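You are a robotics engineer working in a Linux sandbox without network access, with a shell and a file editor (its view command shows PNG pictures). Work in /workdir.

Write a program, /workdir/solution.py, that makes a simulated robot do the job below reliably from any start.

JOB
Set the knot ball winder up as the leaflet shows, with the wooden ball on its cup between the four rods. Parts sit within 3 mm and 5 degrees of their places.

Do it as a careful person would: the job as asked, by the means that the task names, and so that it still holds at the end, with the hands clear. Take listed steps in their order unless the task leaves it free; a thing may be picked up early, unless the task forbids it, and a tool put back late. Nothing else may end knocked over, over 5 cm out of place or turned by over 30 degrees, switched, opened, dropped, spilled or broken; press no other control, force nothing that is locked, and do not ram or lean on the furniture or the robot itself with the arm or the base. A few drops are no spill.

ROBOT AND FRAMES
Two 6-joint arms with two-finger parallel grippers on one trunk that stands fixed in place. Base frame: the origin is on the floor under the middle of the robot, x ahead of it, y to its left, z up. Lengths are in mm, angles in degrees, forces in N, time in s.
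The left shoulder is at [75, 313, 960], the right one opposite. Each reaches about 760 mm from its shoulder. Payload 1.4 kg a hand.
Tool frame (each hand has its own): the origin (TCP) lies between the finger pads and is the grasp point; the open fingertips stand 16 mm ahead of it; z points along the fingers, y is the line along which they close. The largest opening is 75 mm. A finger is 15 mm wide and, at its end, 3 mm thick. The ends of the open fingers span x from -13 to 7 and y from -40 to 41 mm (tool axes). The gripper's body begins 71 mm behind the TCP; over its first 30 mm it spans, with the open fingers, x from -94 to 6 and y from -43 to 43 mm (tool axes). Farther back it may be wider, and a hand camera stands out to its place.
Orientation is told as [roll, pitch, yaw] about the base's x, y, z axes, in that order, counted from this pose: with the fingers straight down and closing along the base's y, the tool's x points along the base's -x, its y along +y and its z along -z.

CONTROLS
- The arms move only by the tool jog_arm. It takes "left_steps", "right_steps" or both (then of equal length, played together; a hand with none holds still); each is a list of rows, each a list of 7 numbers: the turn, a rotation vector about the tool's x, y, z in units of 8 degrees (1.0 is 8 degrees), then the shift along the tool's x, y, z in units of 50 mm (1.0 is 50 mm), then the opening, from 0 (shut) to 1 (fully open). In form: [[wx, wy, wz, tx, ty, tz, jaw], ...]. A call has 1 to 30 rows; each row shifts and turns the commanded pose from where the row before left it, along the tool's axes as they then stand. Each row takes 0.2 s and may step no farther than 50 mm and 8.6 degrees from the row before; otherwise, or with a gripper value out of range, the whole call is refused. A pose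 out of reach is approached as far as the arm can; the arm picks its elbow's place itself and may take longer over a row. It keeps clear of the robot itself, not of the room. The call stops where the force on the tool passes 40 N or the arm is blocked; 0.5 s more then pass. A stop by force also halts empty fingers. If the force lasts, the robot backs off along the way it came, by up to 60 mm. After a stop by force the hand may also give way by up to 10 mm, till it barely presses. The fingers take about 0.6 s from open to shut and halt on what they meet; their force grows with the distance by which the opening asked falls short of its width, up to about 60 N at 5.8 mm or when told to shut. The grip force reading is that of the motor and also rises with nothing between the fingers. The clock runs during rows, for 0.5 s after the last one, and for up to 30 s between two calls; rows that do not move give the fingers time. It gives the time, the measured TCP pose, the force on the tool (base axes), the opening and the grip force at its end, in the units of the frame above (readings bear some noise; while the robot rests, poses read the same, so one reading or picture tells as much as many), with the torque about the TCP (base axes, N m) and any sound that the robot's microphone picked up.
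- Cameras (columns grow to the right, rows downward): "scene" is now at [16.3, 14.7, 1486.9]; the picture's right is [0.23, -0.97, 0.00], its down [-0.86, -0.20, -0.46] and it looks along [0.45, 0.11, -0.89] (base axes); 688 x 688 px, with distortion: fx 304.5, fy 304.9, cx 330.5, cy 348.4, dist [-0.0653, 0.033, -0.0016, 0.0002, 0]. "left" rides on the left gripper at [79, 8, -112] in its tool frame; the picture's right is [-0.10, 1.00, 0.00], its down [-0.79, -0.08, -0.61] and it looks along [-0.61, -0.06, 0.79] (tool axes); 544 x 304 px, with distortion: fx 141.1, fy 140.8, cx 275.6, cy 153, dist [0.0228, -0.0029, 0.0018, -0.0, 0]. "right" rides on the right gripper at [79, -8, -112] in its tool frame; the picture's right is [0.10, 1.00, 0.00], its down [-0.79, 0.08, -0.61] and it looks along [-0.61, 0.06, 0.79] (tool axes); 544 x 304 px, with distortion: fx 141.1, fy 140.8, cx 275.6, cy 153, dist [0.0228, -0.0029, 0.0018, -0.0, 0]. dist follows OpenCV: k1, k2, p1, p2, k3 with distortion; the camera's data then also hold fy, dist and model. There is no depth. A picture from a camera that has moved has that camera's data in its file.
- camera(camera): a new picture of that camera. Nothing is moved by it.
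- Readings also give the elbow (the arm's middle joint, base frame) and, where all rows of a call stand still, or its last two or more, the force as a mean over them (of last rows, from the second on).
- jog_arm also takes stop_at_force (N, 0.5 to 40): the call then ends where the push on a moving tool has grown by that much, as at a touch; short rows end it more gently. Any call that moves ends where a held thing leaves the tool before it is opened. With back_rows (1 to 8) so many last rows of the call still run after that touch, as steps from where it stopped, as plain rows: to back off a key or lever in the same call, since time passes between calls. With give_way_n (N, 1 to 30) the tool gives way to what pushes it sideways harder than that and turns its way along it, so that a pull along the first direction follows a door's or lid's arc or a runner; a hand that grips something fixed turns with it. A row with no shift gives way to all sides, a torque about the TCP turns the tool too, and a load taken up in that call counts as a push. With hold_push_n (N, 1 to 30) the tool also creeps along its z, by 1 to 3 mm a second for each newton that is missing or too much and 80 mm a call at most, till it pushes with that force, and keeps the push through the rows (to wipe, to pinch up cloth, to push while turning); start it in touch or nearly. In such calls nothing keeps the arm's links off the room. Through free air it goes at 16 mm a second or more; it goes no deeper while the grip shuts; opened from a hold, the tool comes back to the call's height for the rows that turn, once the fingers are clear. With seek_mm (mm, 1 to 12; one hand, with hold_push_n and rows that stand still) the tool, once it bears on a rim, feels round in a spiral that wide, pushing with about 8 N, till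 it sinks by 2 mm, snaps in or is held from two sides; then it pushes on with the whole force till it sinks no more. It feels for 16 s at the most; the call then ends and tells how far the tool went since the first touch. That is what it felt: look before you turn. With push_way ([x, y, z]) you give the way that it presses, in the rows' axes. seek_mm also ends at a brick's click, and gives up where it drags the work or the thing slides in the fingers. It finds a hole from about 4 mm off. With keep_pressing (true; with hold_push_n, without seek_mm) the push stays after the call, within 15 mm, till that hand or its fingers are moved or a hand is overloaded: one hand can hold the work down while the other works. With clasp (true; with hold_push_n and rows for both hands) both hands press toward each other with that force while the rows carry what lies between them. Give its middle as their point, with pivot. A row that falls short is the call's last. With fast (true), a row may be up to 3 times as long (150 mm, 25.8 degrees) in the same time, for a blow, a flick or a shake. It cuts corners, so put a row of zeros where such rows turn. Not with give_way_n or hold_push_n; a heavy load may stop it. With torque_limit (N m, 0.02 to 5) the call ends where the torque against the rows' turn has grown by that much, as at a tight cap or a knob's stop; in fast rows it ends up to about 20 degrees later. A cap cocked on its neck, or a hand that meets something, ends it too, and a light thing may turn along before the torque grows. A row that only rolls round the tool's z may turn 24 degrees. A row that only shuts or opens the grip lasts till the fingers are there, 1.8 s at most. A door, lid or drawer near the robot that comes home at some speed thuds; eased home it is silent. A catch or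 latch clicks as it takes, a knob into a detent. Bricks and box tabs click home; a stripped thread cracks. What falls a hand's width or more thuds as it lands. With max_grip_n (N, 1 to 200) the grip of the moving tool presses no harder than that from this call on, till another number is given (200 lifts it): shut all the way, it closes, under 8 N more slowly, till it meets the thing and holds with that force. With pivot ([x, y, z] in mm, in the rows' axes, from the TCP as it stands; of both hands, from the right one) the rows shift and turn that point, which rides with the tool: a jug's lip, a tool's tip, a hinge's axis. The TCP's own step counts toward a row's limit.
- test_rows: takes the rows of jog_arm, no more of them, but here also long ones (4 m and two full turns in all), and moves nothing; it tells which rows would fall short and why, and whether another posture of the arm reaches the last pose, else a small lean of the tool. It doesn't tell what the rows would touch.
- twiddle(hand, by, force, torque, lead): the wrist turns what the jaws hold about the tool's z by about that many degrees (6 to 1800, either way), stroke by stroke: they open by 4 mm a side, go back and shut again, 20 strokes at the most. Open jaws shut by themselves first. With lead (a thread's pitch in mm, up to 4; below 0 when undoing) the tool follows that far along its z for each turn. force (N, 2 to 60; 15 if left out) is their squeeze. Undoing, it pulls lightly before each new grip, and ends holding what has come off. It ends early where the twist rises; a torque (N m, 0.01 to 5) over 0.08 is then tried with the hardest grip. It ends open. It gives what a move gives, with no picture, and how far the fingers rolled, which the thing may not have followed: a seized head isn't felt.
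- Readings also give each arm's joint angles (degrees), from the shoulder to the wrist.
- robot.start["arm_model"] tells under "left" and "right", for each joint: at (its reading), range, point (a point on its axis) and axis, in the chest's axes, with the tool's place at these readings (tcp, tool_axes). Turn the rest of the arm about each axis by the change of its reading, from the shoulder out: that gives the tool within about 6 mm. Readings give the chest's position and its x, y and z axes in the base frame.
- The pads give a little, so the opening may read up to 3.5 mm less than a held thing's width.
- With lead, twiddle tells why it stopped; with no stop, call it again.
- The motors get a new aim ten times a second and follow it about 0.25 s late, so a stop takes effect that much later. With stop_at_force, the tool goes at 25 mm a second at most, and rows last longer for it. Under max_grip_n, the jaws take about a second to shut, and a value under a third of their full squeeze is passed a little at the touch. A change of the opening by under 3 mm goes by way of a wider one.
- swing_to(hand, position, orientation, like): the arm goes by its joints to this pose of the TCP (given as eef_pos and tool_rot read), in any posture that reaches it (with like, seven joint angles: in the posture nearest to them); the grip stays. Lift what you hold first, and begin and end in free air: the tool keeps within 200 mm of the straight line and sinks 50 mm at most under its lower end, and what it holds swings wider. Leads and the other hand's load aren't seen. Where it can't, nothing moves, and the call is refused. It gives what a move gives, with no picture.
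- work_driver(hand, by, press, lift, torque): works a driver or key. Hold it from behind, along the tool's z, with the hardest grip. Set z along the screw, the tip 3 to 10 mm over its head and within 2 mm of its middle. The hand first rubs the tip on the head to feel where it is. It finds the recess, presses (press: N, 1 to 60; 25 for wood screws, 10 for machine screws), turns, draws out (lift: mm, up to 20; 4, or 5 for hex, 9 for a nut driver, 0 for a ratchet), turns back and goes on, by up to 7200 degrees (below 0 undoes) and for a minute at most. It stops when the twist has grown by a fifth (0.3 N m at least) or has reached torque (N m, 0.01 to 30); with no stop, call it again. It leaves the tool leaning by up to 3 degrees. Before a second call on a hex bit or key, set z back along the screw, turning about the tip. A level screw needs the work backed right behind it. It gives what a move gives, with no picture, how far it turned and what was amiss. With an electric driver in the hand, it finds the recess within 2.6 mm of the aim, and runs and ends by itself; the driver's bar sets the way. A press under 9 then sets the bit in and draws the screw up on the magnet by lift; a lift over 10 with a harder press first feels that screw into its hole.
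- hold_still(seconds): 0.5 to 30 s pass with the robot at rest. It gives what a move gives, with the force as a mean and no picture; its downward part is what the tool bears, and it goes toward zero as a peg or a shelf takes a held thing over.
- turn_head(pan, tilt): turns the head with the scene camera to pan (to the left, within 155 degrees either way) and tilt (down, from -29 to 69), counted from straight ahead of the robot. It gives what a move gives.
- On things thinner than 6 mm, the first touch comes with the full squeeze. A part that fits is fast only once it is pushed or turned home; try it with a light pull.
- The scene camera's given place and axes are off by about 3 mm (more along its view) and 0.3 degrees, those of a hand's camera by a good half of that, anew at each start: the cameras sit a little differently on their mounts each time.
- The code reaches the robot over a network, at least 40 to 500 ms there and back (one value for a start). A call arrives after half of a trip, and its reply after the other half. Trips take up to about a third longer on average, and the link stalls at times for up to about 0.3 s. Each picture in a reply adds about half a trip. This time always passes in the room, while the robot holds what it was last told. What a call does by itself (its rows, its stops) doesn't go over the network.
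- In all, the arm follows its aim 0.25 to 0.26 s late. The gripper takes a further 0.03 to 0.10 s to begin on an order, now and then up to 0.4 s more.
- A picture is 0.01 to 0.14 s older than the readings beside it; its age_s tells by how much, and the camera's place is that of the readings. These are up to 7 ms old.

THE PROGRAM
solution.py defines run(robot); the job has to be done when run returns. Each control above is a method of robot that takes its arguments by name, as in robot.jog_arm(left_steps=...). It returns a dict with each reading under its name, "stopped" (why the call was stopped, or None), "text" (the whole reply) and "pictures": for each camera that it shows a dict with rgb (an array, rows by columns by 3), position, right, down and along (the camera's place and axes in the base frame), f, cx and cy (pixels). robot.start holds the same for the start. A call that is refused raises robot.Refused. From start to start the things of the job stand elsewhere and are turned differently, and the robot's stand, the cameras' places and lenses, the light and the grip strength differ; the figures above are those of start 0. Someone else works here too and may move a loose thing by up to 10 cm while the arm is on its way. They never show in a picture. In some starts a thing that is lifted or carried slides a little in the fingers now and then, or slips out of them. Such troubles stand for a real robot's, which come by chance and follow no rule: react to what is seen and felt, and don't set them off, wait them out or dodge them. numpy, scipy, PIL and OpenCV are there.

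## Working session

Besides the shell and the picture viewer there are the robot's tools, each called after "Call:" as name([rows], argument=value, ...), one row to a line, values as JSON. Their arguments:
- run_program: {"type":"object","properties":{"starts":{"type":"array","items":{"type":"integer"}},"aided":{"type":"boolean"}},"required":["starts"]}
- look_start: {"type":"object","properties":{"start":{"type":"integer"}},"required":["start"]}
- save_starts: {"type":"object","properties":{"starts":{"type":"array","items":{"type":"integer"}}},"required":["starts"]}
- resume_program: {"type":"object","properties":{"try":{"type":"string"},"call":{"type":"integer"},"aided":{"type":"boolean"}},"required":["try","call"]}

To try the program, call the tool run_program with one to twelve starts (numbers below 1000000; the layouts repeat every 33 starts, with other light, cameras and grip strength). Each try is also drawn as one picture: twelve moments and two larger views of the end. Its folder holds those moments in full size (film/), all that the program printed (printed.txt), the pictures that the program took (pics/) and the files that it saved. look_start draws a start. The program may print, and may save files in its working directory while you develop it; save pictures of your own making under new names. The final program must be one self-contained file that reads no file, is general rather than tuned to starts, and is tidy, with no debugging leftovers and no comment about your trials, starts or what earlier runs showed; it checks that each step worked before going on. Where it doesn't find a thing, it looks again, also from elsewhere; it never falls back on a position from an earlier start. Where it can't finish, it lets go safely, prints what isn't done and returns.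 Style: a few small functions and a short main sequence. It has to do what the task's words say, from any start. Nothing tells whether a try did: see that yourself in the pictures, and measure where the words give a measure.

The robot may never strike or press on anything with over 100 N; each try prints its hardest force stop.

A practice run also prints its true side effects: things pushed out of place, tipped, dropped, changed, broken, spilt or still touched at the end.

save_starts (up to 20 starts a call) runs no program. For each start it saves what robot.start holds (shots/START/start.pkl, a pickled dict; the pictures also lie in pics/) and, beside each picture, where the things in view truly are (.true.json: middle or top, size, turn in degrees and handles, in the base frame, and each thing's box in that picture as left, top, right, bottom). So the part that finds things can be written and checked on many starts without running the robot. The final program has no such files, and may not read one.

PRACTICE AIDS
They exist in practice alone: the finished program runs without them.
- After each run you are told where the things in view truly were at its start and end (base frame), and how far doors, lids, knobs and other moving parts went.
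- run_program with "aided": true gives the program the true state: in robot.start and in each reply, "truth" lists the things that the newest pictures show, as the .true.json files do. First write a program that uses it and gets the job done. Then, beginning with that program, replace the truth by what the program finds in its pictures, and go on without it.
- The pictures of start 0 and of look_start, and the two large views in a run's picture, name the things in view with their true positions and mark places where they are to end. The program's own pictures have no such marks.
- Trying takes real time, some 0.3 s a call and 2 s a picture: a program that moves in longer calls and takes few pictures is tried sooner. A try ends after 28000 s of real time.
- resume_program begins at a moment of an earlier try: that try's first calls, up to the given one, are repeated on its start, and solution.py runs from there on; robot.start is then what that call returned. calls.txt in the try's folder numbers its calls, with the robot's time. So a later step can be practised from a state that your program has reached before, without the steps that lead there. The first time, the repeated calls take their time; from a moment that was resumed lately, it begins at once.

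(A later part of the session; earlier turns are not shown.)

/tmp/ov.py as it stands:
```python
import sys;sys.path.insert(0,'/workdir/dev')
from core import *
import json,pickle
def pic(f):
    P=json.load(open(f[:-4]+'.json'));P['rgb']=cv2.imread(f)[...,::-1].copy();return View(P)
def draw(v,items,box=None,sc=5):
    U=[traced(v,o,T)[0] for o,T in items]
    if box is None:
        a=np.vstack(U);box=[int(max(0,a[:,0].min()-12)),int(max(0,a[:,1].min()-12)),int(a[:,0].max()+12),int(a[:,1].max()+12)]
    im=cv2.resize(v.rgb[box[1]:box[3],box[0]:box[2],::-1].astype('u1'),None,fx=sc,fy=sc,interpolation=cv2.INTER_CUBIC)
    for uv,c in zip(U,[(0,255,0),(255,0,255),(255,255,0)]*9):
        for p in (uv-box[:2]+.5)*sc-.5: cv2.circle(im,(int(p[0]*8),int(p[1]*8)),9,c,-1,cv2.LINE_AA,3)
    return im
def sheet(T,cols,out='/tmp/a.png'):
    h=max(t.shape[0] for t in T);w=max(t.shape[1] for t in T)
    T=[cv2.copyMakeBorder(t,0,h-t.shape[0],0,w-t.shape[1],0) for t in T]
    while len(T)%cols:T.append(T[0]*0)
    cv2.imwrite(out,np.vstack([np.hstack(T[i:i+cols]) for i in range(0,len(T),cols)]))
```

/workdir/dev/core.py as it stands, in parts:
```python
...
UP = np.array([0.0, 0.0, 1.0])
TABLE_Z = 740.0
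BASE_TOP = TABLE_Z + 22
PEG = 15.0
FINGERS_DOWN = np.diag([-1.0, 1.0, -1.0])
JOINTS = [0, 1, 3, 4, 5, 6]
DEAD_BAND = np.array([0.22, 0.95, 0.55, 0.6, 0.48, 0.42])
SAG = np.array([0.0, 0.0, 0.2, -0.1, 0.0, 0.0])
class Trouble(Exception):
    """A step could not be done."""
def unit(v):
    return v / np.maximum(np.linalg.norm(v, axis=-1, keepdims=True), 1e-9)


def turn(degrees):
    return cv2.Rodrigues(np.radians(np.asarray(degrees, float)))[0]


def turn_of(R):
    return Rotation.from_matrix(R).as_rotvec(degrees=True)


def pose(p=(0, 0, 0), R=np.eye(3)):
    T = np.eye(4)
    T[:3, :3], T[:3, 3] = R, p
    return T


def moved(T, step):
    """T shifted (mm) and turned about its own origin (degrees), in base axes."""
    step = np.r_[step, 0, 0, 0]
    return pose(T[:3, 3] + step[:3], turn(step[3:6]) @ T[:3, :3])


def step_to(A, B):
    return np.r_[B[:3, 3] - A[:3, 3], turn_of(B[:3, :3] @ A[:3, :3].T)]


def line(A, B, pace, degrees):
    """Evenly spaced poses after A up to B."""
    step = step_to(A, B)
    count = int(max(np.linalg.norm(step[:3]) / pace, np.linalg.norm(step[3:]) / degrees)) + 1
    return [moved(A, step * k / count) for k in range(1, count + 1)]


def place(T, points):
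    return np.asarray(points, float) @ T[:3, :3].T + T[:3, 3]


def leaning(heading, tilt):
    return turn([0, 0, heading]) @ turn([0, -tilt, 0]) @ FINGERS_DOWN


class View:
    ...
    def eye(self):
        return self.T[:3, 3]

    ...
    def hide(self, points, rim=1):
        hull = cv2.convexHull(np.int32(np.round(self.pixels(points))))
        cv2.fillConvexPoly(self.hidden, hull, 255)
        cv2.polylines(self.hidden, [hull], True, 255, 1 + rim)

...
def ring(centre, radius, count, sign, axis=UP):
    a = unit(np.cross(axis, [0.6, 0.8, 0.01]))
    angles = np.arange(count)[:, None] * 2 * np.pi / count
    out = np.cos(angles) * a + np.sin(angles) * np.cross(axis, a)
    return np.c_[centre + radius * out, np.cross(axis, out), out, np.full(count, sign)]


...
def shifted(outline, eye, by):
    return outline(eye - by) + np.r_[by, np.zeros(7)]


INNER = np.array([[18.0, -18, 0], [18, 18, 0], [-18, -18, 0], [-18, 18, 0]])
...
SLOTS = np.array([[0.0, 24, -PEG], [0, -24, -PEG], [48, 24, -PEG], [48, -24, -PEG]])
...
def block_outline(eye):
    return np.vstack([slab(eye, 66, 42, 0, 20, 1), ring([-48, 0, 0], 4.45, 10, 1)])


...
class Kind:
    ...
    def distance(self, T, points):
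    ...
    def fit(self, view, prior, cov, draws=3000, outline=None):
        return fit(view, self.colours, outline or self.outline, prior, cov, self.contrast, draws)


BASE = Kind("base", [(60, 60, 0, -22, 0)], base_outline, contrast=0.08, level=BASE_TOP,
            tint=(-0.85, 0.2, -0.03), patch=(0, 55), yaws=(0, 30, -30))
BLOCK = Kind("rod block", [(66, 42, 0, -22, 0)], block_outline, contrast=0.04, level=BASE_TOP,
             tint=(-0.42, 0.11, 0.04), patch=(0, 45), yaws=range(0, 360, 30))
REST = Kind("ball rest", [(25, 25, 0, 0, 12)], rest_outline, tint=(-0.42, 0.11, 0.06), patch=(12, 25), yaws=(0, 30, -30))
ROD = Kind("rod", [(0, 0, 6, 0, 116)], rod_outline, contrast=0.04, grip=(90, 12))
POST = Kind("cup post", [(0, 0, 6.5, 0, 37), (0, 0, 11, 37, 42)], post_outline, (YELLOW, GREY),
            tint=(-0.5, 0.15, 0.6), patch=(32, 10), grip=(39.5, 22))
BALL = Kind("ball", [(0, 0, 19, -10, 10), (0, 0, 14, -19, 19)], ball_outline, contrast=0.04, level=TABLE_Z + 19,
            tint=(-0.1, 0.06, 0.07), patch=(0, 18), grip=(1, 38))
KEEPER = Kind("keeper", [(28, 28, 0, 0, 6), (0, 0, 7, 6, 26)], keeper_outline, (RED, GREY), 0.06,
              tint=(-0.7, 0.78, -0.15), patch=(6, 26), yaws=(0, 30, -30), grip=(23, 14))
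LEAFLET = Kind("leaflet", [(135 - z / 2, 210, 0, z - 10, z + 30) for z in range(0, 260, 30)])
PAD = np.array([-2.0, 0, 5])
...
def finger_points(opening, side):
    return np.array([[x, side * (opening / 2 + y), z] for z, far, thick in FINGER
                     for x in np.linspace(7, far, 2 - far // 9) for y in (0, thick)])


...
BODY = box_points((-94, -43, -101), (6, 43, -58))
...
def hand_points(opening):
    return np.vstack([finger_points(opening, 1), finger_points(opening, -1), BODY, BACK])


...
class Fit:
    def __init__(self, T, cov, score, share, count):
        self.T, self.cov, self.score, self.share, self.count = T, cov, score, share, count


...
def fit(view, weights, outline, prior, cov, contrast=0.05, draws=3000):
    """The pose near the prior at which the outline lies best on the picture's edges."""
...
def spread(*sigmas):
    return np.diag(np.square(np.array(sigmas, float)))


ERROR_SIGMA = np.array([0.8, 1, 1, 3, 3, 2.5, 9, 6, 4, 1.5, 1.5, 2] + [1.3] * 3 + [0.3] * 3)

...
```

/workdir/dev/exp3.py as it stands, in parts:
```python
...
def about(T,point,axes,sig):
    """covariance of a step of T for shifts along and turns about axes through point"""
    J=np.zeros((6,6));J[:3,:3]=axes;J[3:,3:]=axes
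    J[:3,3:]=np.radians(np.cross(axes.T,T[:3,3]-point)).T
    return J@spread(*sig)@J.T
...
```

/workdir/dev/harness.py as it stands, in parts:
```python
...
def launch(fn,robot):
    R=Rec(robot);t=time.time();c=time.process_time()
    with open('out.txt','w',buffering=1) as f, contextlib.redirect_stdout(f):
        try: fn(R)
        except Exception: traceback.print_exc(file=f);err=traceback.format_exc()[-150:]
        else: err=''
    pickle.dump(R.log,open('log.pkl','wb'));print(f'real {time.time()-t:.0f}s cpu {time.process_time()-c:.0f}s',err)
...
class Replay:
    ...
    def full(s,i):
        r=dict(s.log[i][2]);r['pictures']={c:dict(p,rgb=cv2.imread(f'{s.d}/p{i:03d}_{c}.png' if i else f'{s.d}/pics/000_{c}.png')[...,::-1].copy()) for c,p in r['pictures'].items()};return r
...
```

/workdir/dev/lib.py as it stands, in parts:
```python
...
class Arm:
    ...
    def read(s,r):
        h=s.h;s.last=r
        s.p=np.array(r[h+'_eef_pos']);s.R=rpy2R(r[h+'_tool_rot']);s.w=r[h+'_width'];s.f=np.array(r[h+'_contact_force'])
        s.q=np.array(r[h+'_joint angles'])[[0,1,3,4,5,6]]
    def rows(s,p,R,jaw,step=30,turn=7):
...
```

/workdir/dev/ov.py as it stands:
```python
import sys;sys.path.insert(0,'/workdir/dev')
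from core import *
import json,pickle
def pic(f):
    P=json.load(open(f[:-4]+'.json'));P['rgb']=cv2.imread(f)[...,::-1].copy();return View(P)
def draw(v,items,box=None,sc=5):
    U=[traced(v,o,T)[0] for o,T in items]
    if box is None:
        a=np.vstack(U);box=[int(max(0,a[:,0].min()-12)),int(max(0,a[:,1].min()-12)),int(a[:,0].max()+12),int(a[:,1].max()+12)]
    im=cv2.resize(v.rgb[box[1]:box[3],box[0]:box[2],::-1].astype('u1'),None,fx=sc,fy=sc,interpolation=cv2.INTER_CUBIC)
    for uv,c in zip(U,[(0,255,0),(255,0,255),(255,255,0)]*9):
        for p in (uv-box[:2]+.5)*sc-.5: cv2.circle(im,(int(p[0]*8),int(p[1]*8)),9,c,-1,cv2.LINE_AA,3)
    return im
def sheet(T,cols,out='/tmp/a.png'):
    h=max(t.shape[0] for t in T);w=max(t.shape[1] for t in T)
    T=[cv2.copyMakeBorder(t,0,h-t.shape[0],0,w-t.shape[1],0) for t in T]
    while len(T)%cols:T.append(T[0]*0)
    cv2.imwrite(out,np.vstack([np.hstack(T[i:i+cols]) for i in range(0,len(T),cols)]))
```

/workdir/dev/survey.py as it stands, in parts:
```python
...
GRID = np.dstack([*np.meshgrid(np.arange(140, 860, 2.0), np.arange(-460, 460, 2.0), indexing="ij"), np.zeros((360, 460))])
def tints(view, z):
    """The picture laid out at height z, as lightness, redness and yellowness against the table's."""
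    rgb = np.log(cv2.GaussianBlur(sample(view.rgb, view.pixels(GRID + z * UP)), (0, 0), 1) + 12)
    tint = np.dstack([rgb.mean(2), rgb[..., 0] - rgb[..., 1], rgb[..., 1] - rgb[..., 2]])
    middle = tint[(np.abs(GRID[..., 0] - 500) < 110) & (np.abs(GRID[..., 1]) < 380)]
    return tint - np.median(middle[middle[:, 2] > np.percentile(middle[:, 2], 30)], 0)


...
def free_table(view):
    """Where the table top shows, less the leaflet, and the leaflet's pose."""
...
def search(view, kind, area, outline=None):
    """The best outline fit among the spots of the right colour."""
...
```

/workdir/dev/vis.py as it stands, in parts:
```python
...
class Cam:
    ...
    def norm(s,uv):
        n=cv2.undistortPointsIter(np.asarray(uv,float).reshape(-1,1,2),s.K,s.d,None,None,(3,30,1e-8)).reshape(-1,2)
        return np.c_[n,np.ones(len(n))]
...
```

```bash
cd /workdir; cat > /tmp/s2.py <<'E'
import sys,time;sys.path.insert(0,'/workdir/dev')
from ov import *
from survey import *
np.set_printoptions(precision=2,suppress=True)
for s,b in ((0,(503,18)),(1,(498,-85)),(3,(397,17)),(5,(404,-38)),(6,(496,-84)),(11,(554,-35))):
    v=View(pickle.load(open(f'runs/007_start{s}/scene0.pkl','rb'))['pic']);t=tints(v,762)[(abs(GRID[...,:2]-b)<52).all(2)];print(np.median(t,0),t.std(0))
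E
python3 /tmp/s2.py
cat > dev/arm.py <<'E'
from core import *

ERROR_SIGMA = np.array([0.8, 1, 1, 3, 3, 2.5, 10, 7, 4, 1.5, 1.5, 2] + [1.3] * 3 + [0.3] * 3)


class Arm:
    """An arm whose true pose is its reading plus an error that is learnt from pictures of the base."""

    def __init__(self, robot, hand):
        self.robot, self.hand = robot, hand
        model, start = robot.start["arm_model"][hand], robot.start
        chest = pose(start["chest position"], np.array(start["chest axes"]).T)
        self.zero, self.limits = np.array(model["at"])[JOINTS], np.array(model["range"])[JOINTS]
        self.points = place(chest, model["point"])[JOINTS]
        self.axes = unit(np.array(model["axis"])[JOINTS] @ chest[:3, :3].T)
        self.tool = chest @ pose(model["tcp"], Rotation.from_matrix(np.array(model["tool_axes"]).T).as_matrix())
        self.error, self.error_cov = np.zeros(18), np.diag(ERROR_SIGMA ** 2)
        self.q = self.zero
        self.take(start)
        self.command, self.opening = self.read, 75.0
        self.calibrated = self.parked = False

    def forward(self, q):
        T, joints = np.eye(4), []
        for point, axis, angle in zip(self.points, self.axes, q - self.zero):
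            joints.append((place(T, point), T[:3, :3] @ axis))
            R = turn(axis * angle)
            T = T @ pose(point - R @ point, R)
        T = T @ self.tool
        points, axes = np.array(joints).transpose(1, 0, 2)
        return T, np.c_[np.radians(np.cross(axes, T[:3, 3] - points)), axes].T

    def inverse(self, T, q):
        scale = np.array([1, 1, 1, 4, 4, 4.0])
        for _ in range(30):
            now, J = self.forward(q)
            miss, J = step_to(now, T) * scale, J * scale[:, None]
            if np.linalg.norm(miss) < 0.01:
                break
            dq = np.linalg.solve(J.T @ J + 0.02 * np.eye(6), J.T @ miss)
            q = np.clip(q + dq * min(1, 20 / np.abs(dq).max()), *self.limits.T)
        return q, np.linalg.norm(miss)

    def true_pose(self, q, e):
        """The error holds joint offsets, shifts of the mount and of the tool, and a passing rest."""
        return moved(self.forward(q + e[:6])[0] @ pose(e[9:12]), e[12:] + np.r_[e[6:9], 0, 0, 0])

    def joints_for(self, T, q):
        e = self.error
        q, miss = self.inverse(moved(T, -e[12:] - np.r_[e[6:9], 0, 0, 0]) @ pose(-e[9:12]), q + e[:6])
        q = q - e[:6]
        inside = np.all((q > self.limits[:, 0] + 2) & (q < self.limits[:, 1] - 2))
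        return q if miss < 0.5 and q[2] > 12 and inside else None

    @property
    def T(self):
        return self.true_pose(self.q, self.error)

    def take(self, reply):
        hand, before = self.hand, self.q
        R = Rotation.from_euler("xyz", reply[hand + "_tool_rot"], degrees=True).as_matrix() @ FINGERS_DOWN
        self.read = pose(reply[hand + "_eef_pos"], R)
        self.q = self.inverse(self.read, np.array(reply[hand + "_joint angles"])[JOINTS])[0]
        self.width = reply[hand + "_width"]
        self.force = np.array(reply[hand + "_contact_force"])  #D
        keep = np.r_[np.ones(12), np.full(6, np.exp(-0.1 - np.linalg.norm(self.q - before) / 15))]
        self.error = self.error * keep
        self.error_cov = self.error_cov * np.outer(keep, keep) + np.diag((1 - keep ** 2) * ERROR_SIGMA ** 2)

    def jog(self, poses, **options):
        rows, self.parked = [], False
        for target in poses:
            for T in line(self.command, target, 45, 8):
                step = np.linalg.inv(self.command) @ T
                rows.append(np.r_[turn_of(step[:3, :3]) / 8, step[:3, 3] / 50, self.opening / 75].tolist())
                self.command = T
        for first in range(0, len(rows), 30):
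            reply = self.robot.jog_arm(**{self.hand + "_steps": rows[first:first + 30]}, **options)
            self.take(reply)
            if reply["stopped"] or "out of reach" in reply["text"] or "measured one" in reply["text"]:
                self.swing(self.read)
                raise Trouble(f"the {self.hand} arm was stopped: {reply['stopped']}")

    def path(self, targets, pace):
        path, T = [self.q], self.T
        for target in targets:
            for between in line(T, target, pace, 5):
                path.append(self.joints_for(between, path[-1]))
                if path[-1] is None:
                    raise Trouble(f"the {self.hand} arm can't reach {np.round(between[:3, 3])}")
            T = target
        return np.array(path)

    def move(self, *targets, pace=25.0, urge=6.0):
        """Straight lines through true poses; each joint's aim leads it by its friction."""
        path = self.path(targets, pace)
        lead, aims = np.zeros(6), []
        for q, dq in zip(path[1:], np.diff(path, axis=0)):
            lead = np.clip(lead + urge * dq, -DEAD_BAND, DEAD_BAND)
            aims.append(q + lead - SAG)
        aims.append(path[-1] - SAG + 0.5 * lead)
        self.jog([self.forward(q)[0] for q in aims])

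    def settle(self, T, point, tolerance):
        """Nudges the tool till this point of it stands over its place at T."""
        for attempt in range(5):
            miss = place(T, point) - place(self.T, point)
            if np.linalg.norm(miss * [1, 1, 0.35]) < tolerance:
                break
            self.move(T, urge=6.0 + 4 * attempt)
        print("   settle", attempt, place(T, point) - place(self.T, point))  #D

    def swing(self, T):
        angles = Rotation.from_matrix(T[:3, :3] @ FINGERS_DOWN).as_euler("xyz", degrees=True)
        self.take(self.robot.swing_to(hand=self.hand, position=T[:3, 3].tolist(), orientation=angles.tolist()))
        self.command = T

    def rise(self, z, pace=25.0):
        if self.T[2, 3] < z - 3:
            self.move(moved(self.T, [0, 0, z - self.T[2, 3]]), pace=pace)

    def park(self):
        if not self.parked:
            home = pose([250, self.points[0, 1], 1040], leaning(0, 30))
            if self.calibrated:
                self.rise(CLEAR_Z)
                self.move(home, pace=40)
            else:
                self.swing(home)
        self.parked = True

    def grip(self, opening):
        self.opening = float(opening)
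        self.jog([self.command])

    def heading(self, p):
        x, y = (p - self.points[0])[:2]
        return np.degrees(np.arctan2(y, x))

    def look(self):
        view = View(self.robot.camera(camera=self.hand)["pictures"][self.hand])
        view.mount = np.linalg.inv(self.read) @ view.T
        view.T = self.T @ view.mount
        for points in (finger_points(self.width, 1), finger_points(self.width, -1), BODY):
            view.hide(place(self.T, points))
        view.hidden[215:] = 255
        return view

    def calibrate(self, view, base):
        """Corrects the arm's error from where the base shows in the picture."""
        before = self.T  #D
        seen_from = np.linalg.inv(self.T) @ base
        H = np.array([step_to(base, self.true_pose(self.q, self.error + 0.01 * e) @ seen_from) / -0.01
                      for e in np.eye(18)]).T
        cov = H @ self.error_cov @ H.T
        found = BASE.fit(view, base, cov, 20000 if np.trace(cov) > 100 else 1000)
        good = found.share > 0.5 and found.count > 30
        if good:
            gain = self.error_cov @ H.T @ np.linalg.inv(cov)
            seen_from = np.linalg.inv(self.T) @ found.T
            for _ in range(3):
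                self.error = self.error + gain @ step_to(base, self.T @ seen_from)
            self.error_cov = self.error_cov - gain @ (cov - found.cov) @ gain.T
            view.T = self.T @ view.mount
        print(f"   #{self.robot.n} cal {self.hand} {found.share:.2f}/{found.count}", step_to(before, self.T))  #D
        return good
E
python3 - <<'E'
s=open('/workdir/dev/core.py').read()
s=s[:s.index('ERROR_SIGMA =')]
s=s.replace("PEG = 15.0\n","PEG = 15.0\nCLEAR_Z = TABLE_Z + 165\n")
s=s.replace('''    def __init__(self, T, cov, score, share, count):''','''    """A pose, its covariance, and how well and at how many points the outline met edges there."""

    def __init__(self, T, cov, score, share, count):''')
s+='''def about(T, tool, *sigmas):
    """Covariance of a held thing at T that may shift along, and turn about, the tool's axes at the pads."""
    axes = tool[:3, :3]
    J = np.kron(np.eye(2), axes)
    J[:3, 3:] = np.radians(np.cross(axes.T, T[:3, 3] - place(tool, PAD))).T
    return J @ spread(*sigmas) @ J.T
'''
open('/workdir/dev/core.py','w').write(s)
E
cat > dev/job.py <<'E'
from core import *
from arm import *
from survey import *
import dbg  #D

WALLS = 465.0
SHOULDER = 102.0
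STEPS = [(POST, -PEG * UP), (BALL, 44 * UP), *[(ROD, hole - PEG * UP) for hole in INNER], (KEEPER, (SHOULDER - PEG) * UP)]
TRIALS = [(0, 0)] * 3 + [(r * np.cos(a), r * np.sin(a)) for r in (1.5, 2.5, 3.5) for a in np.arange(6) * 2.4 + r]


class Bench:
    """What is known about the things on the table."""

    def __init__(self, robot):
        self.robot = robot
        self.arms = [Arm(robot, "left"), Arm(robot, "right")]
        self.base = None
        self.loose = {}
        self.stock = list(range(4))
        self.placed = []

    def things(self):
        rods = [(ROD, self.loose[BLOCK] @ pose(SLOTS[i])) for i in self.stock if BLOCK in self.loose]
        return [*self.loose.items(), *rods, *self.placed]

    def stocked_outline(self, eye):
        rods = [shifted(standing_rod_outline, eye, SLOTS[i]) if i in self.stock else ring(SLOTS[i] * [1, 1, 0], 4.45, 10, 1)
                for i in range(4)]
        return np.vstack([block_outline(eye), *rods])

    def room(self, points, but=None):
        """The least gap between the points and everything but the thing at this pose."""
        gaps = [kind.distance(T, points) for kind, T in [(BASE, self.base), *self.things()]
                if but is None or np.linalg.norm((T - but)[:3, 3]) > 0.1]
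        return min(*gaps, WALLS - np.abs(points[..., 1]).max(), points[..., 2].min() - TABLE_Z + 6)


def survey(bench):
    """Finds the base and the loose things with the scene camera."""
    for arm in bench.arms:
        arm.park()
    view = View(bench.robot.camera(camera="scene")["pictures"]["scene"])
    area, leaflet = free_table(view)
    bench.loose = {} if leaflet is None else {LEAFLET: leaflet}
    if bench.base is None:
        found = search(view, BASE, area)
        bench.base = upright(found.T, BASE_TOP)
    area &= np.abs(place(np.linalg.inv(bench.base), GRID)[..., :2]).max(2) > 60
    done = [kind for kind, _ in bench.placed]
    for kind in (BLOCK, KEEPER, POST, REST, BALL):
        if kind not in done:
            found = search(view, kind, area, bench.stocked_outline if kind is BLOCK else None)
            if found is not None and found.share > 0.25:
                bench.loose[kind] = upright(found.T, kind.level)
            if kind is BLOCK and kind in bench.loose:
                area &= (np.abs(place(np.linalg.inv(found.T), GRID)[..., :2]) > [66, 42]).any(2)
            dbg.seen(bench, view, kind, found)  #D


def upright(T, z=None):
    yaw = np.degrees(np.arctan2(T[1, 0] - T[0, 1], T[0, 0] + T[1, 1]))
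    return pose([T[0, 3], T[1, 3], T[2, 3] if z is None else z], turn([0, 0, yaw]))


def look(bench, arm, held=()):
    """A picture from the hand, with the arm's error corrected from the base in it."""
    view = arm.look()
    hand = view.hidden.copy()
    for kind, T in [*held, *bench.things()]:
        for shell in kind.shells if kind is not LEAFLET else []:
            view.hide(place(T, shell))
    view.good = arm.calibrate(view, bench.base)
    view.hidden = hand
    return view


def calibrate(bench, arm):
    """Looks at the base from several sides till the arm's error is known."""
    middle, good = bench.base[:3, 3], 0
    heading = arm.heading(middle)
    ahead = turn([0, 0, heading])[:, 0]
    back = max(0, np.linalg.norm((middle - arm.points[0])[:2]) - 500)
    for out, up, tilt, aside in [(0, 160, 25, 0), (20, 145, 35, 20), (20, 145, 22, -20), (-30, 150, 30, 0), (0, 170, 20, 10)]:
        arm.move(pose(middle + (out - back) * ahead + up * UP, leaning(heading + aside, tilt)), pace=40)
        good += look(bench, arm).good
        if good == 3:
            arm.calibrated = True
            return
    raise Trouble(f"the {arm.hand} camera doesn't find the base")


def tool_at(kind, T, R):
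    return pose(place(T, kind.grip[0] * UP) - R @ PAD, R)


def stances(bench, arm, kind, T, tilt, headings, opening):
    """Costs of holding the thing at T from these headings."""
    points, costs = hand_points(opening), []
    for heading in headings:
        room = bench.room(place(tool_at(kind, T, leaning(heading, tilt)), points), but=T)
        costs.append(((heading - arm.heading(T[:3, 3])) / 35) ** 2 + (max(0, 12 - room) / 4) ** 2)
    return np.array(costs)


def plan(bench, kind, starts, goal):
    """The arm, the thing and the tool's turn at its place and at the goal that leave most room."""
    options, asides = [], np.arange(-75, 76, 7.5 if kind is KEEPER else 15)
    for arm in bench.arms:
        for tilt in range(15, 56, 5):
            ends = arm.heading(goal[:3, 3]) + asides
            if kind is not KEEPER:
                put = stances(bench, arm, kind, goal, tilt, ends, kind.grip[1] + 10)
            for start in starts:
                begins = arm.heading(start[:3, 3]) + asides
                if kind is KEEPER:
                    twist = turn_of(goal[:3, :3] @ start[:3, :3].T)[2]
                    ends = ends[len(ends) // 2] + (begins + twist - ends[len(ends) // 2] + 45) % 90 - 45
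                    put = stances(bench, arm, kind, goal, tilt, ends, kind.grip[1] + 10)
                pick = stances(bench, arm, kind, start, tilt, begins, kind.grip[1] + 20)
                far = max(np.linalg.norm((T[:3, 3] - arm.points[0])[:2]) for T in (start, goal))
                cost = ((tilt - 25) / 12) ** 2 + (far / 300) ** 2
                if far < 500 + 4.2 * tilt:
                    pairs = zip(range(len(asides)), range(len(asides))) if kind is KEEPER else np.ndindex(len(asides), len(asides))
                    options += [(cost + pick[i] + put[j], arm, start, tilt, begins[i], ends[j]) for i, j in pairs]
    known = {}
    for cost, arm, start, tilt, begin, end in sorted(options, key=lambda option: option[0]):
        for T, heading in ((start, begin), (goal, end)):
            key = (arm, id(T), tilt, heading)
            if key not in known:
                known[key] = reaches(arm, tool_at(kind, T, leaning(heading, tilt)), kind.grip[0] + 145)
            if not known[key]:
                break
        else:
            print(f"  plan {kind.name} {arm.hand} cost {cost:.1f} tilt {tilt} aside {begin - arm.heading(start[:3, 3]):.0f} {end - arm.heading(goal[:3, 3]):.0f}", start[:3, 3])  #D
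            return arm, start, leaning(begin, tilt), leaning(end, tilt)
    raise Trouble(f"no hand can carry the {kind.name} to its place")


def reaches(arm, T, height):
    """Whether the arm can take this pose, and rise from it to that height over the table, with some to spare."""
    q, T = arm.zero, moved(T, 12 * unit((T[:3, 3] - arm.points[0]) * [1, 1, 0]))
    for z in (T[2, 3], max(CLEAR_Z, TABLE_Z + height)):
        q = arm.joints_for(moved(T, [0, 0, z - T[2, 3]]), q)
        if q is None:
            return False
    return True


def locate(bench, view, kind, slack):
    """Corrects the place of a loose thing from a hand picture."""
    T = bench.loose[kind]
    if kind is BLOCK:
        found = kind.fit(view, T, spread(slack, slack, 2, 0.4, 0.4, slack / 2), outline=bench.stocked_outline)
    else:
        found = kind.fit(view, T, spread(slack, slack, 5 if kind is BALL else 1.5, 0.4, 0.4, slack / 2))
    dbg.located(bench, view, kind, T, found)  #D
    if found.share < 0.3:
        raise Trouble(f"the {kind.name} isn't where it was")
    bench.loose[kind] = upright(found.T)
    return bench.loose[kind]


class Load:
    """A thing in a hand: its pose in the tool's frame, kept up to date from the hand's camera."""

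    def __init__(self, bench, arm, kind, T):
        self.bench, self.arm, self.kind = bench, arm, kind
        self.held, self.cov = np.linalg.inv(arm.T) @ T, np.zeros((6, 6))

    @property
    def T(self):
        return self.arm.T @ self.held

    def tool(self, T):
        return T @ np.linalg.inv(self.held)

    def move(self, *targets, pace=25.0):
        self.arm.move(*map(self.tool, targets), pace=pace)

    def watch(self, slack):
        arm, kind = self.arm, self.kind
        view = look(self.bench, arm, [(kind, self.T)])
        if abs(arm.width + 1.5 - kind.grip[1]) > 4:
            raise Trouble(f"the {kind.name} isn't in the hand")
        axes = np.kron(np.eye(2), arm.T[:3, :3])
        cov = axes @ self.cov @ axes.T
        found = kind.fit(view, self.T, cov + about(self.T, arm.T, *slack), 600)
        slid = kind.fit(view, self.T, cov + about(self.T, arm.T, 5, 1, 6, 1, 6, 1.5))
        dbg.watched(self, view, found, slid)  #D
        if slid.score > found.score + 0.15 * slid.count:
            found = slid
        if found.share > 0.25:
            self.held, self.cov = np.linalg.inv(arm.T) @ found.T, axes.T @ found.cov @ axes

    def touches(self, z):
        """Corrects the pose in the hand from the height at which the thing bears on something."""
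        axes = np.kron(np.eye(2), self.arm.T[:3, :3])
        cov = axes @ self.cov @ axes.T + about(self.T, self.arm.T, 0.3, 0.1, 0.3, 0.1, 0.1, 0.1)
        gain = cov[2] / (cov[2, 2] + 0.5 ** 2)
        self.held = np.linalg.inv(self.arm.T) @ moved(self.T, gain * (z - self.T[2, 3]))
        self.cov = axes.T @ (cov - np.outer(gain, cov[2])) @ axes


FIRST_LOOK, NEXT_LOOK = (1.5, 2, 1.5, 1.5, 1.5, 1.5), (0.4, 0.3, 0.4, 0.2, 0.3, 0.2)


def pick_up(bench, arm, kind, start, R):
    """Goes down to the thing in stages, looking at each, then grips and lifts it."""
    source = BLOCK if kind is ROD else kind
    within = np.linalg.inv(bench.loose[source]) @ start
    arm.opening = kind.grip[1] + 20
    grasp = tool_at(kind, start, R)
    arm.move(moved(grasp, [0, 0, max(CLEAR_Z - grasp[2, 3], 60)]), pace=40)
    for rise, slack in ((60, 8), (25, 5), (0, 3)):
        start = locate(bench, look(bench, arm), source, slack) @ within
        grasp = tool_at(kind, start, R)
        if arm.T[2, 3] > grasp[2, 3] + rise + 10:
            arm.move(moved(grasp, [0, 0, rise + 10]), moved(grasp, [0, 0, rise]), pace=20 if rise else 8)
    start = locate(bench, look(bench, arm), source, 2) @ within
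    arm.settle(tool_at(kind, start, R), PAD, 1.5)
    arm.grip(0)
    load = Load(bench, arm, kind, start)
    print(f"  #{bench.robot.n} gripped {arm.width}", load.held[:3, 3])  #D
    if kind is ROD:
        bench.stock.remove(np.linalg.norm(SLOTS - within[:3, 3], axis=1).argmin())
    else:
        del bench.loose[kind]
    arm.rise(arm.T[2, 3] + 25, pace=6)
    load.watch(FIRST_LOOK)
    return load


def carry(load, goal):
    """Takes the thing to this pose by the lowest way that is clear."""
    bench, start = load.bench, load.T
    points = np.vstack([*load.kind.shells, place(np.linalg.inv(load.held), hand_points(load.kind.grip[1]))])
    for z in np.arange(max(start[2, 3], goal[2, 3]), TABLE_Z + 170, 10):
        ends = [upright(T, z) for T in (start, goal)]
        if bench.room(np.array([place(T, points) for T in line(*ends, 10, 5)[1:-1]])) > 12:
            break
    print(f"  carry at {z:.0f}")  #D
    load.move(*ends, goal)


def press(load):
    """Pushes lightly down for as long as the thing sinks; gives the height at which it stops."""
    for _ in range(6):
        z = load.T[2, 3]
        load.arm.move(moved(load.arm.T, [0, 0, -6]), pace=3)
        print("   press", load.T[2, 3] - z, load.arm.force)  #D
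        if load.T[2, 3] > z - 1.5:
            break
    return load.T[2, 3]


def insert(load, goal, depth):
    """Tries round the goal till the pegs go into their holes, then pushes the thing home."""
    entry = goal[2, 3] + depth
    for x, y in TRIALS:
        aim = moved(goal, [x, y, depth])
        load.move(moved(aim, [0, 0, 10]), moved(aim, [0, 0, 4.5]), pace=6)
        load.watch(NEXT_LOOK)
        load.arm.settle(load.tool(moved(aim, [0, 0, 3.5])), load.held[:3, 3], 1.0)
        load.move(moved(aim, [0, 0, -6]), pace=2.5)
        print(f"  #{load.bench.robot.n} peck {x:.1f} {y:.1f}", step_to(moved(goal, [0, 0, depth]), load.T), load.arm.force)  #D
        if load.T[2, 3] < entry - 2 and press(load) < goal[2, 3] + 4:
            print("  home", step_to(goal, load.T))  #D
            return
        load.watch(NEXT_LOOK)
        if abs(load.T[2, 3] - entry) < 4:
            load.touches(entry - 0.3)
        load.arm.move(moved(load.arm.T, [0, 0, entry + 8 - load.T[2, 3]]), pace=6)
    raise Trouble(f"the {load.kind.name} doesn't go in")


def seat(load, goal):
    """Lowers the ball till the cup bears it."""
    load.arm.settle(load.tool(moved(goal, [0, 0, 7])), load.held[:3, 3], 1.5)
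    load.move(moved(goal, [0, 0, -3]), pace=2.5)
    print("  seat", step_to(goal, load.T), load.arm.force)  #D


def let_go(load):
    arm = load.arm
    arm.move(arm.T)
    arm.grip(load.kind.grip[1] + (20 if load.kind in (POST, BALL) else 10))
    arm.rise(arm.T[2, 3] + 35, pace=8)


def do_step(bench, kind, offset):
    goal = bench.base @ pose(offset)
    survey(bench)
    source = BLOCK if kind is ROD else kind
    if source not in bench.loose:
        raise Trouble(f"the {source.name} isn't to be seen")
    starts = [T for k, T in bench.things()[:len(bench.loose) + len(bench.stock)] if k is kind]
    arm, start, at_start, at_goal = plan(bench, kind, starts, goal)
    load = pick_up(bench, arm, kind, start, at_start)
    aim = upright(pose(goal[:3, 3], at_goal @ load.held[:3, :3]))
    if kind is KEEPER:
        aim = goal @ pose(R=turn([0, 0, 90 * round(turn_of(goal[:3, :3].T @ aim[:3, :3])[2] / 90)]))
    outward = 3 * unit(offset * [1, 1, 0])
    carry(load, moved(aim, outward + UP * (20 if kind is BALL else 35)))
    load.watch(NEXT_LOOK)
    if kind is BALL:
        seat(load, aim)
    else:
        insert(load, aim, PEG)
    let_go(load)
    bench.placed.append((kind, aim))
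    dbg.inspect(bench, look(bench, arm))  #D


def run(robot):
    bench = Bench(robot)
    robot.turn_head(pan=0, tilt=58)
    survey(bench)
    for arm in bench.arms:
        calibrate(bench, arm)
        arm.park()
    for kind, offset in STEPS:
        for attempt in range(3):
            try:
                print("STEP", kind.name)  #D
                do_step(bench, kind, offset)
                break
            except Trouble as trouble:
                print("TROUBLE", trouble)
                for arm in bench.arms:
                    if arm.opening == 0:
                        return
    for arm in bench.arms:
        arm.park()
E
cat > dev/dbg.py <<'E'
from core import *
import pickle,copy,os
N={'rod':'winding rod','ball':'wooden ball','keeper':'keeper plate'}
MID={'rod':58,'cup post':21,'ball':0,'keeper':13,'rod block':-11,'ball rest':6}
def true(robot,kind,T):
    if not getattr(robot,'truth',None):return ''
    p=place(T,MID[kind.name]*UP);c=[t for t in robot.truth if t['name']==N.get(kind.name,kind.name)]
    if not c:return '-'
    t=min(c,key=lambda t:np.linalg.norm(p-t['centre']));return f"err {p-t['centre']} tilt {t.get('tilt')}"
def keep(robot,view,name,items):
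    """saves an overlay"""
    import ov
    try: cv2.imwrite(f'o{robot.n:03d}_{name}.jpg',ov.draw(view,items,sc=4))
    except Exception as e: pass
def seen(b,view,kind,f):
    print(f'   #{b.robot.n} scene {kind.name}',None if f is None else f'{f.share:.2f} {f.colour:.2f} {true(b.robot,kind,f.T)}')
def located(b,view,kind,T,f):
    print(f'   #{b.robot.n} locate {kind.name} {f.share:.2f}/{f.count}',step_to(T,f.T),true(b.robot,kind,f.T))
    keep(b.robot,view,'loc',[(b.stocked_outline if kind is BLOCK else kind.outline,f.T)])
def watched(l,view,f,s):
    print(f'   #{l.bench.robot.n} held {l.kind.name} w{l.arm.width} {f.share:.2f}/{f.count}',step_to(l.T,f.T),f'slid {s.score-f.score:.1f}',step_to(l.T,s.T) if s.score>f.score+1 else '',true(l.bench.robot,l.kind,f.T))
    keep(l.bench.robot,view,'held',[(l.kind.outline,f.T)])
def inspect(b,view):
    o=[]
    for k,T in b.placed:
        ol=standing_rod_outline if k is ROD else k.outline
        f=k.fit(view,T,spread(1.5,1.5,2,1,1,1),500,ol);o.append((ol,f.T));print(f'   #{b.robot.n} inspect {k.name} {f.share:.2f}/{f.count}',step_to(T,f.T),true(b.robot,k,T))
    keep(b.robot,view,'insp',o)
E
cat > solution.py <<'E'
import sys;sys.path.insert(0,'/workdir/dev')
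import harness, job
def run(robot): harness.launch(job.run, robot)
E
python3 -c "
import sys;sys.path.insert(0,'dev');import job"
```

```text
[-0.63  0.11 -0.09] [0.13 0.03 0.03]
[-0.63  0.12 -0.07] [0.13 0.03 0.03]
[-0.58  0.1  -0.09] [0.12 0.02 0.03]
[-0.63  0.09 -0.09] [0.14 0.03 0.03]
[-0.64  0.11 -0.07] [0.11 0.02 0.03]
[-0.64  0.12 -0.06] [0.12 0.02 0.03]
```

```bash
cd /workdir; sed -i 's/tint=(-0.85, 0.2, -0.03)/tint=(-0.63, 0.11, -0.08)/' dev/core.py
```

```text
(no output)
```

Call:
run_program(starts=[7], aided=true)

```text
start 7: the program ran to its end; ended at 287 s after 250 calls; force stops 0; side effects: fj post is still touched; picture: runs/015_start7/film.png
truly, at the start (base frame, mm): winding rod middle [528.0, 186.0, 805.0], turned -105.0 degrees; winding rod middle [516.0, 140.0, 805.0], turned -105.0 degrees; winding rod middle [482.0, 199.0, 805.0], turned -105.0 degrees; winding rod middle [470.0, 152.0, 805.0], turned -105.0 degrees; cup post middle [353.0, 224.0, 761.0], turned 121.0 degrees; wooden ball middle [499.0, -82.0, 759.0], turned 52.0 degrees; keeper plate middle [408.0, -258.0, 753.0], turned 62.0 degrees; cord end fuser plug middle [330.0, 603.0, 830.0], turned 180.0 degrees; ball rest middle [455.0, -135.0, 746.0], turned -90.0 degrees; cord end fuser cord middle [329.0, 691.0, 760.0]; rod block middle [476.0, 175.0, 751.0], turned -105.0 degrees; cord end fuser middle [250.0, 850.0, 813.0], turned 180.0 degrees; leaflet middle [699.0, -14.0, 873.0], turned -92.0 degrees; fuser power key middle [325.0, 880.0, 792.0], slid to -0.0 (shut 0.0, open 2.0)
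truly, at the end (base frame, mm): winding rod middle [528.0, 186.0, 805.0], turned -105.0 degrees; winding rod middle [516.0, 140.0, 805.0], turned -105.0 degrees; winding rod middle [482.0, 199.0, 805.0], turned -105.0 degrees; winding rod middle [470.0, 152.0, 805.0], turned -105.0 degrees; cup post middle [379.0, 22.0, 792.0], turned 94.0 degrees; wooden ball middle [499.0, -82.0, 759.0], turned 52.0 degrees; keeper plate middle [408.0, -258.0, 753.0], turned 62.0 degrees; ball rest middle [455.0, -135.0, 746.0], turned -90.0 degrees; rod block middle [476.0, 175.0, 751.0], turned -105.0 degrees; leaflet middle [699.0, -14.0, 873.0], turned -92.0 degrees
truly, parts that move: fuser power key slides from 0 (shut) to 2 (open) mm: -0 at the start, -0 to -0 on the way, -0 at the end
real 242s cpu 24s
```

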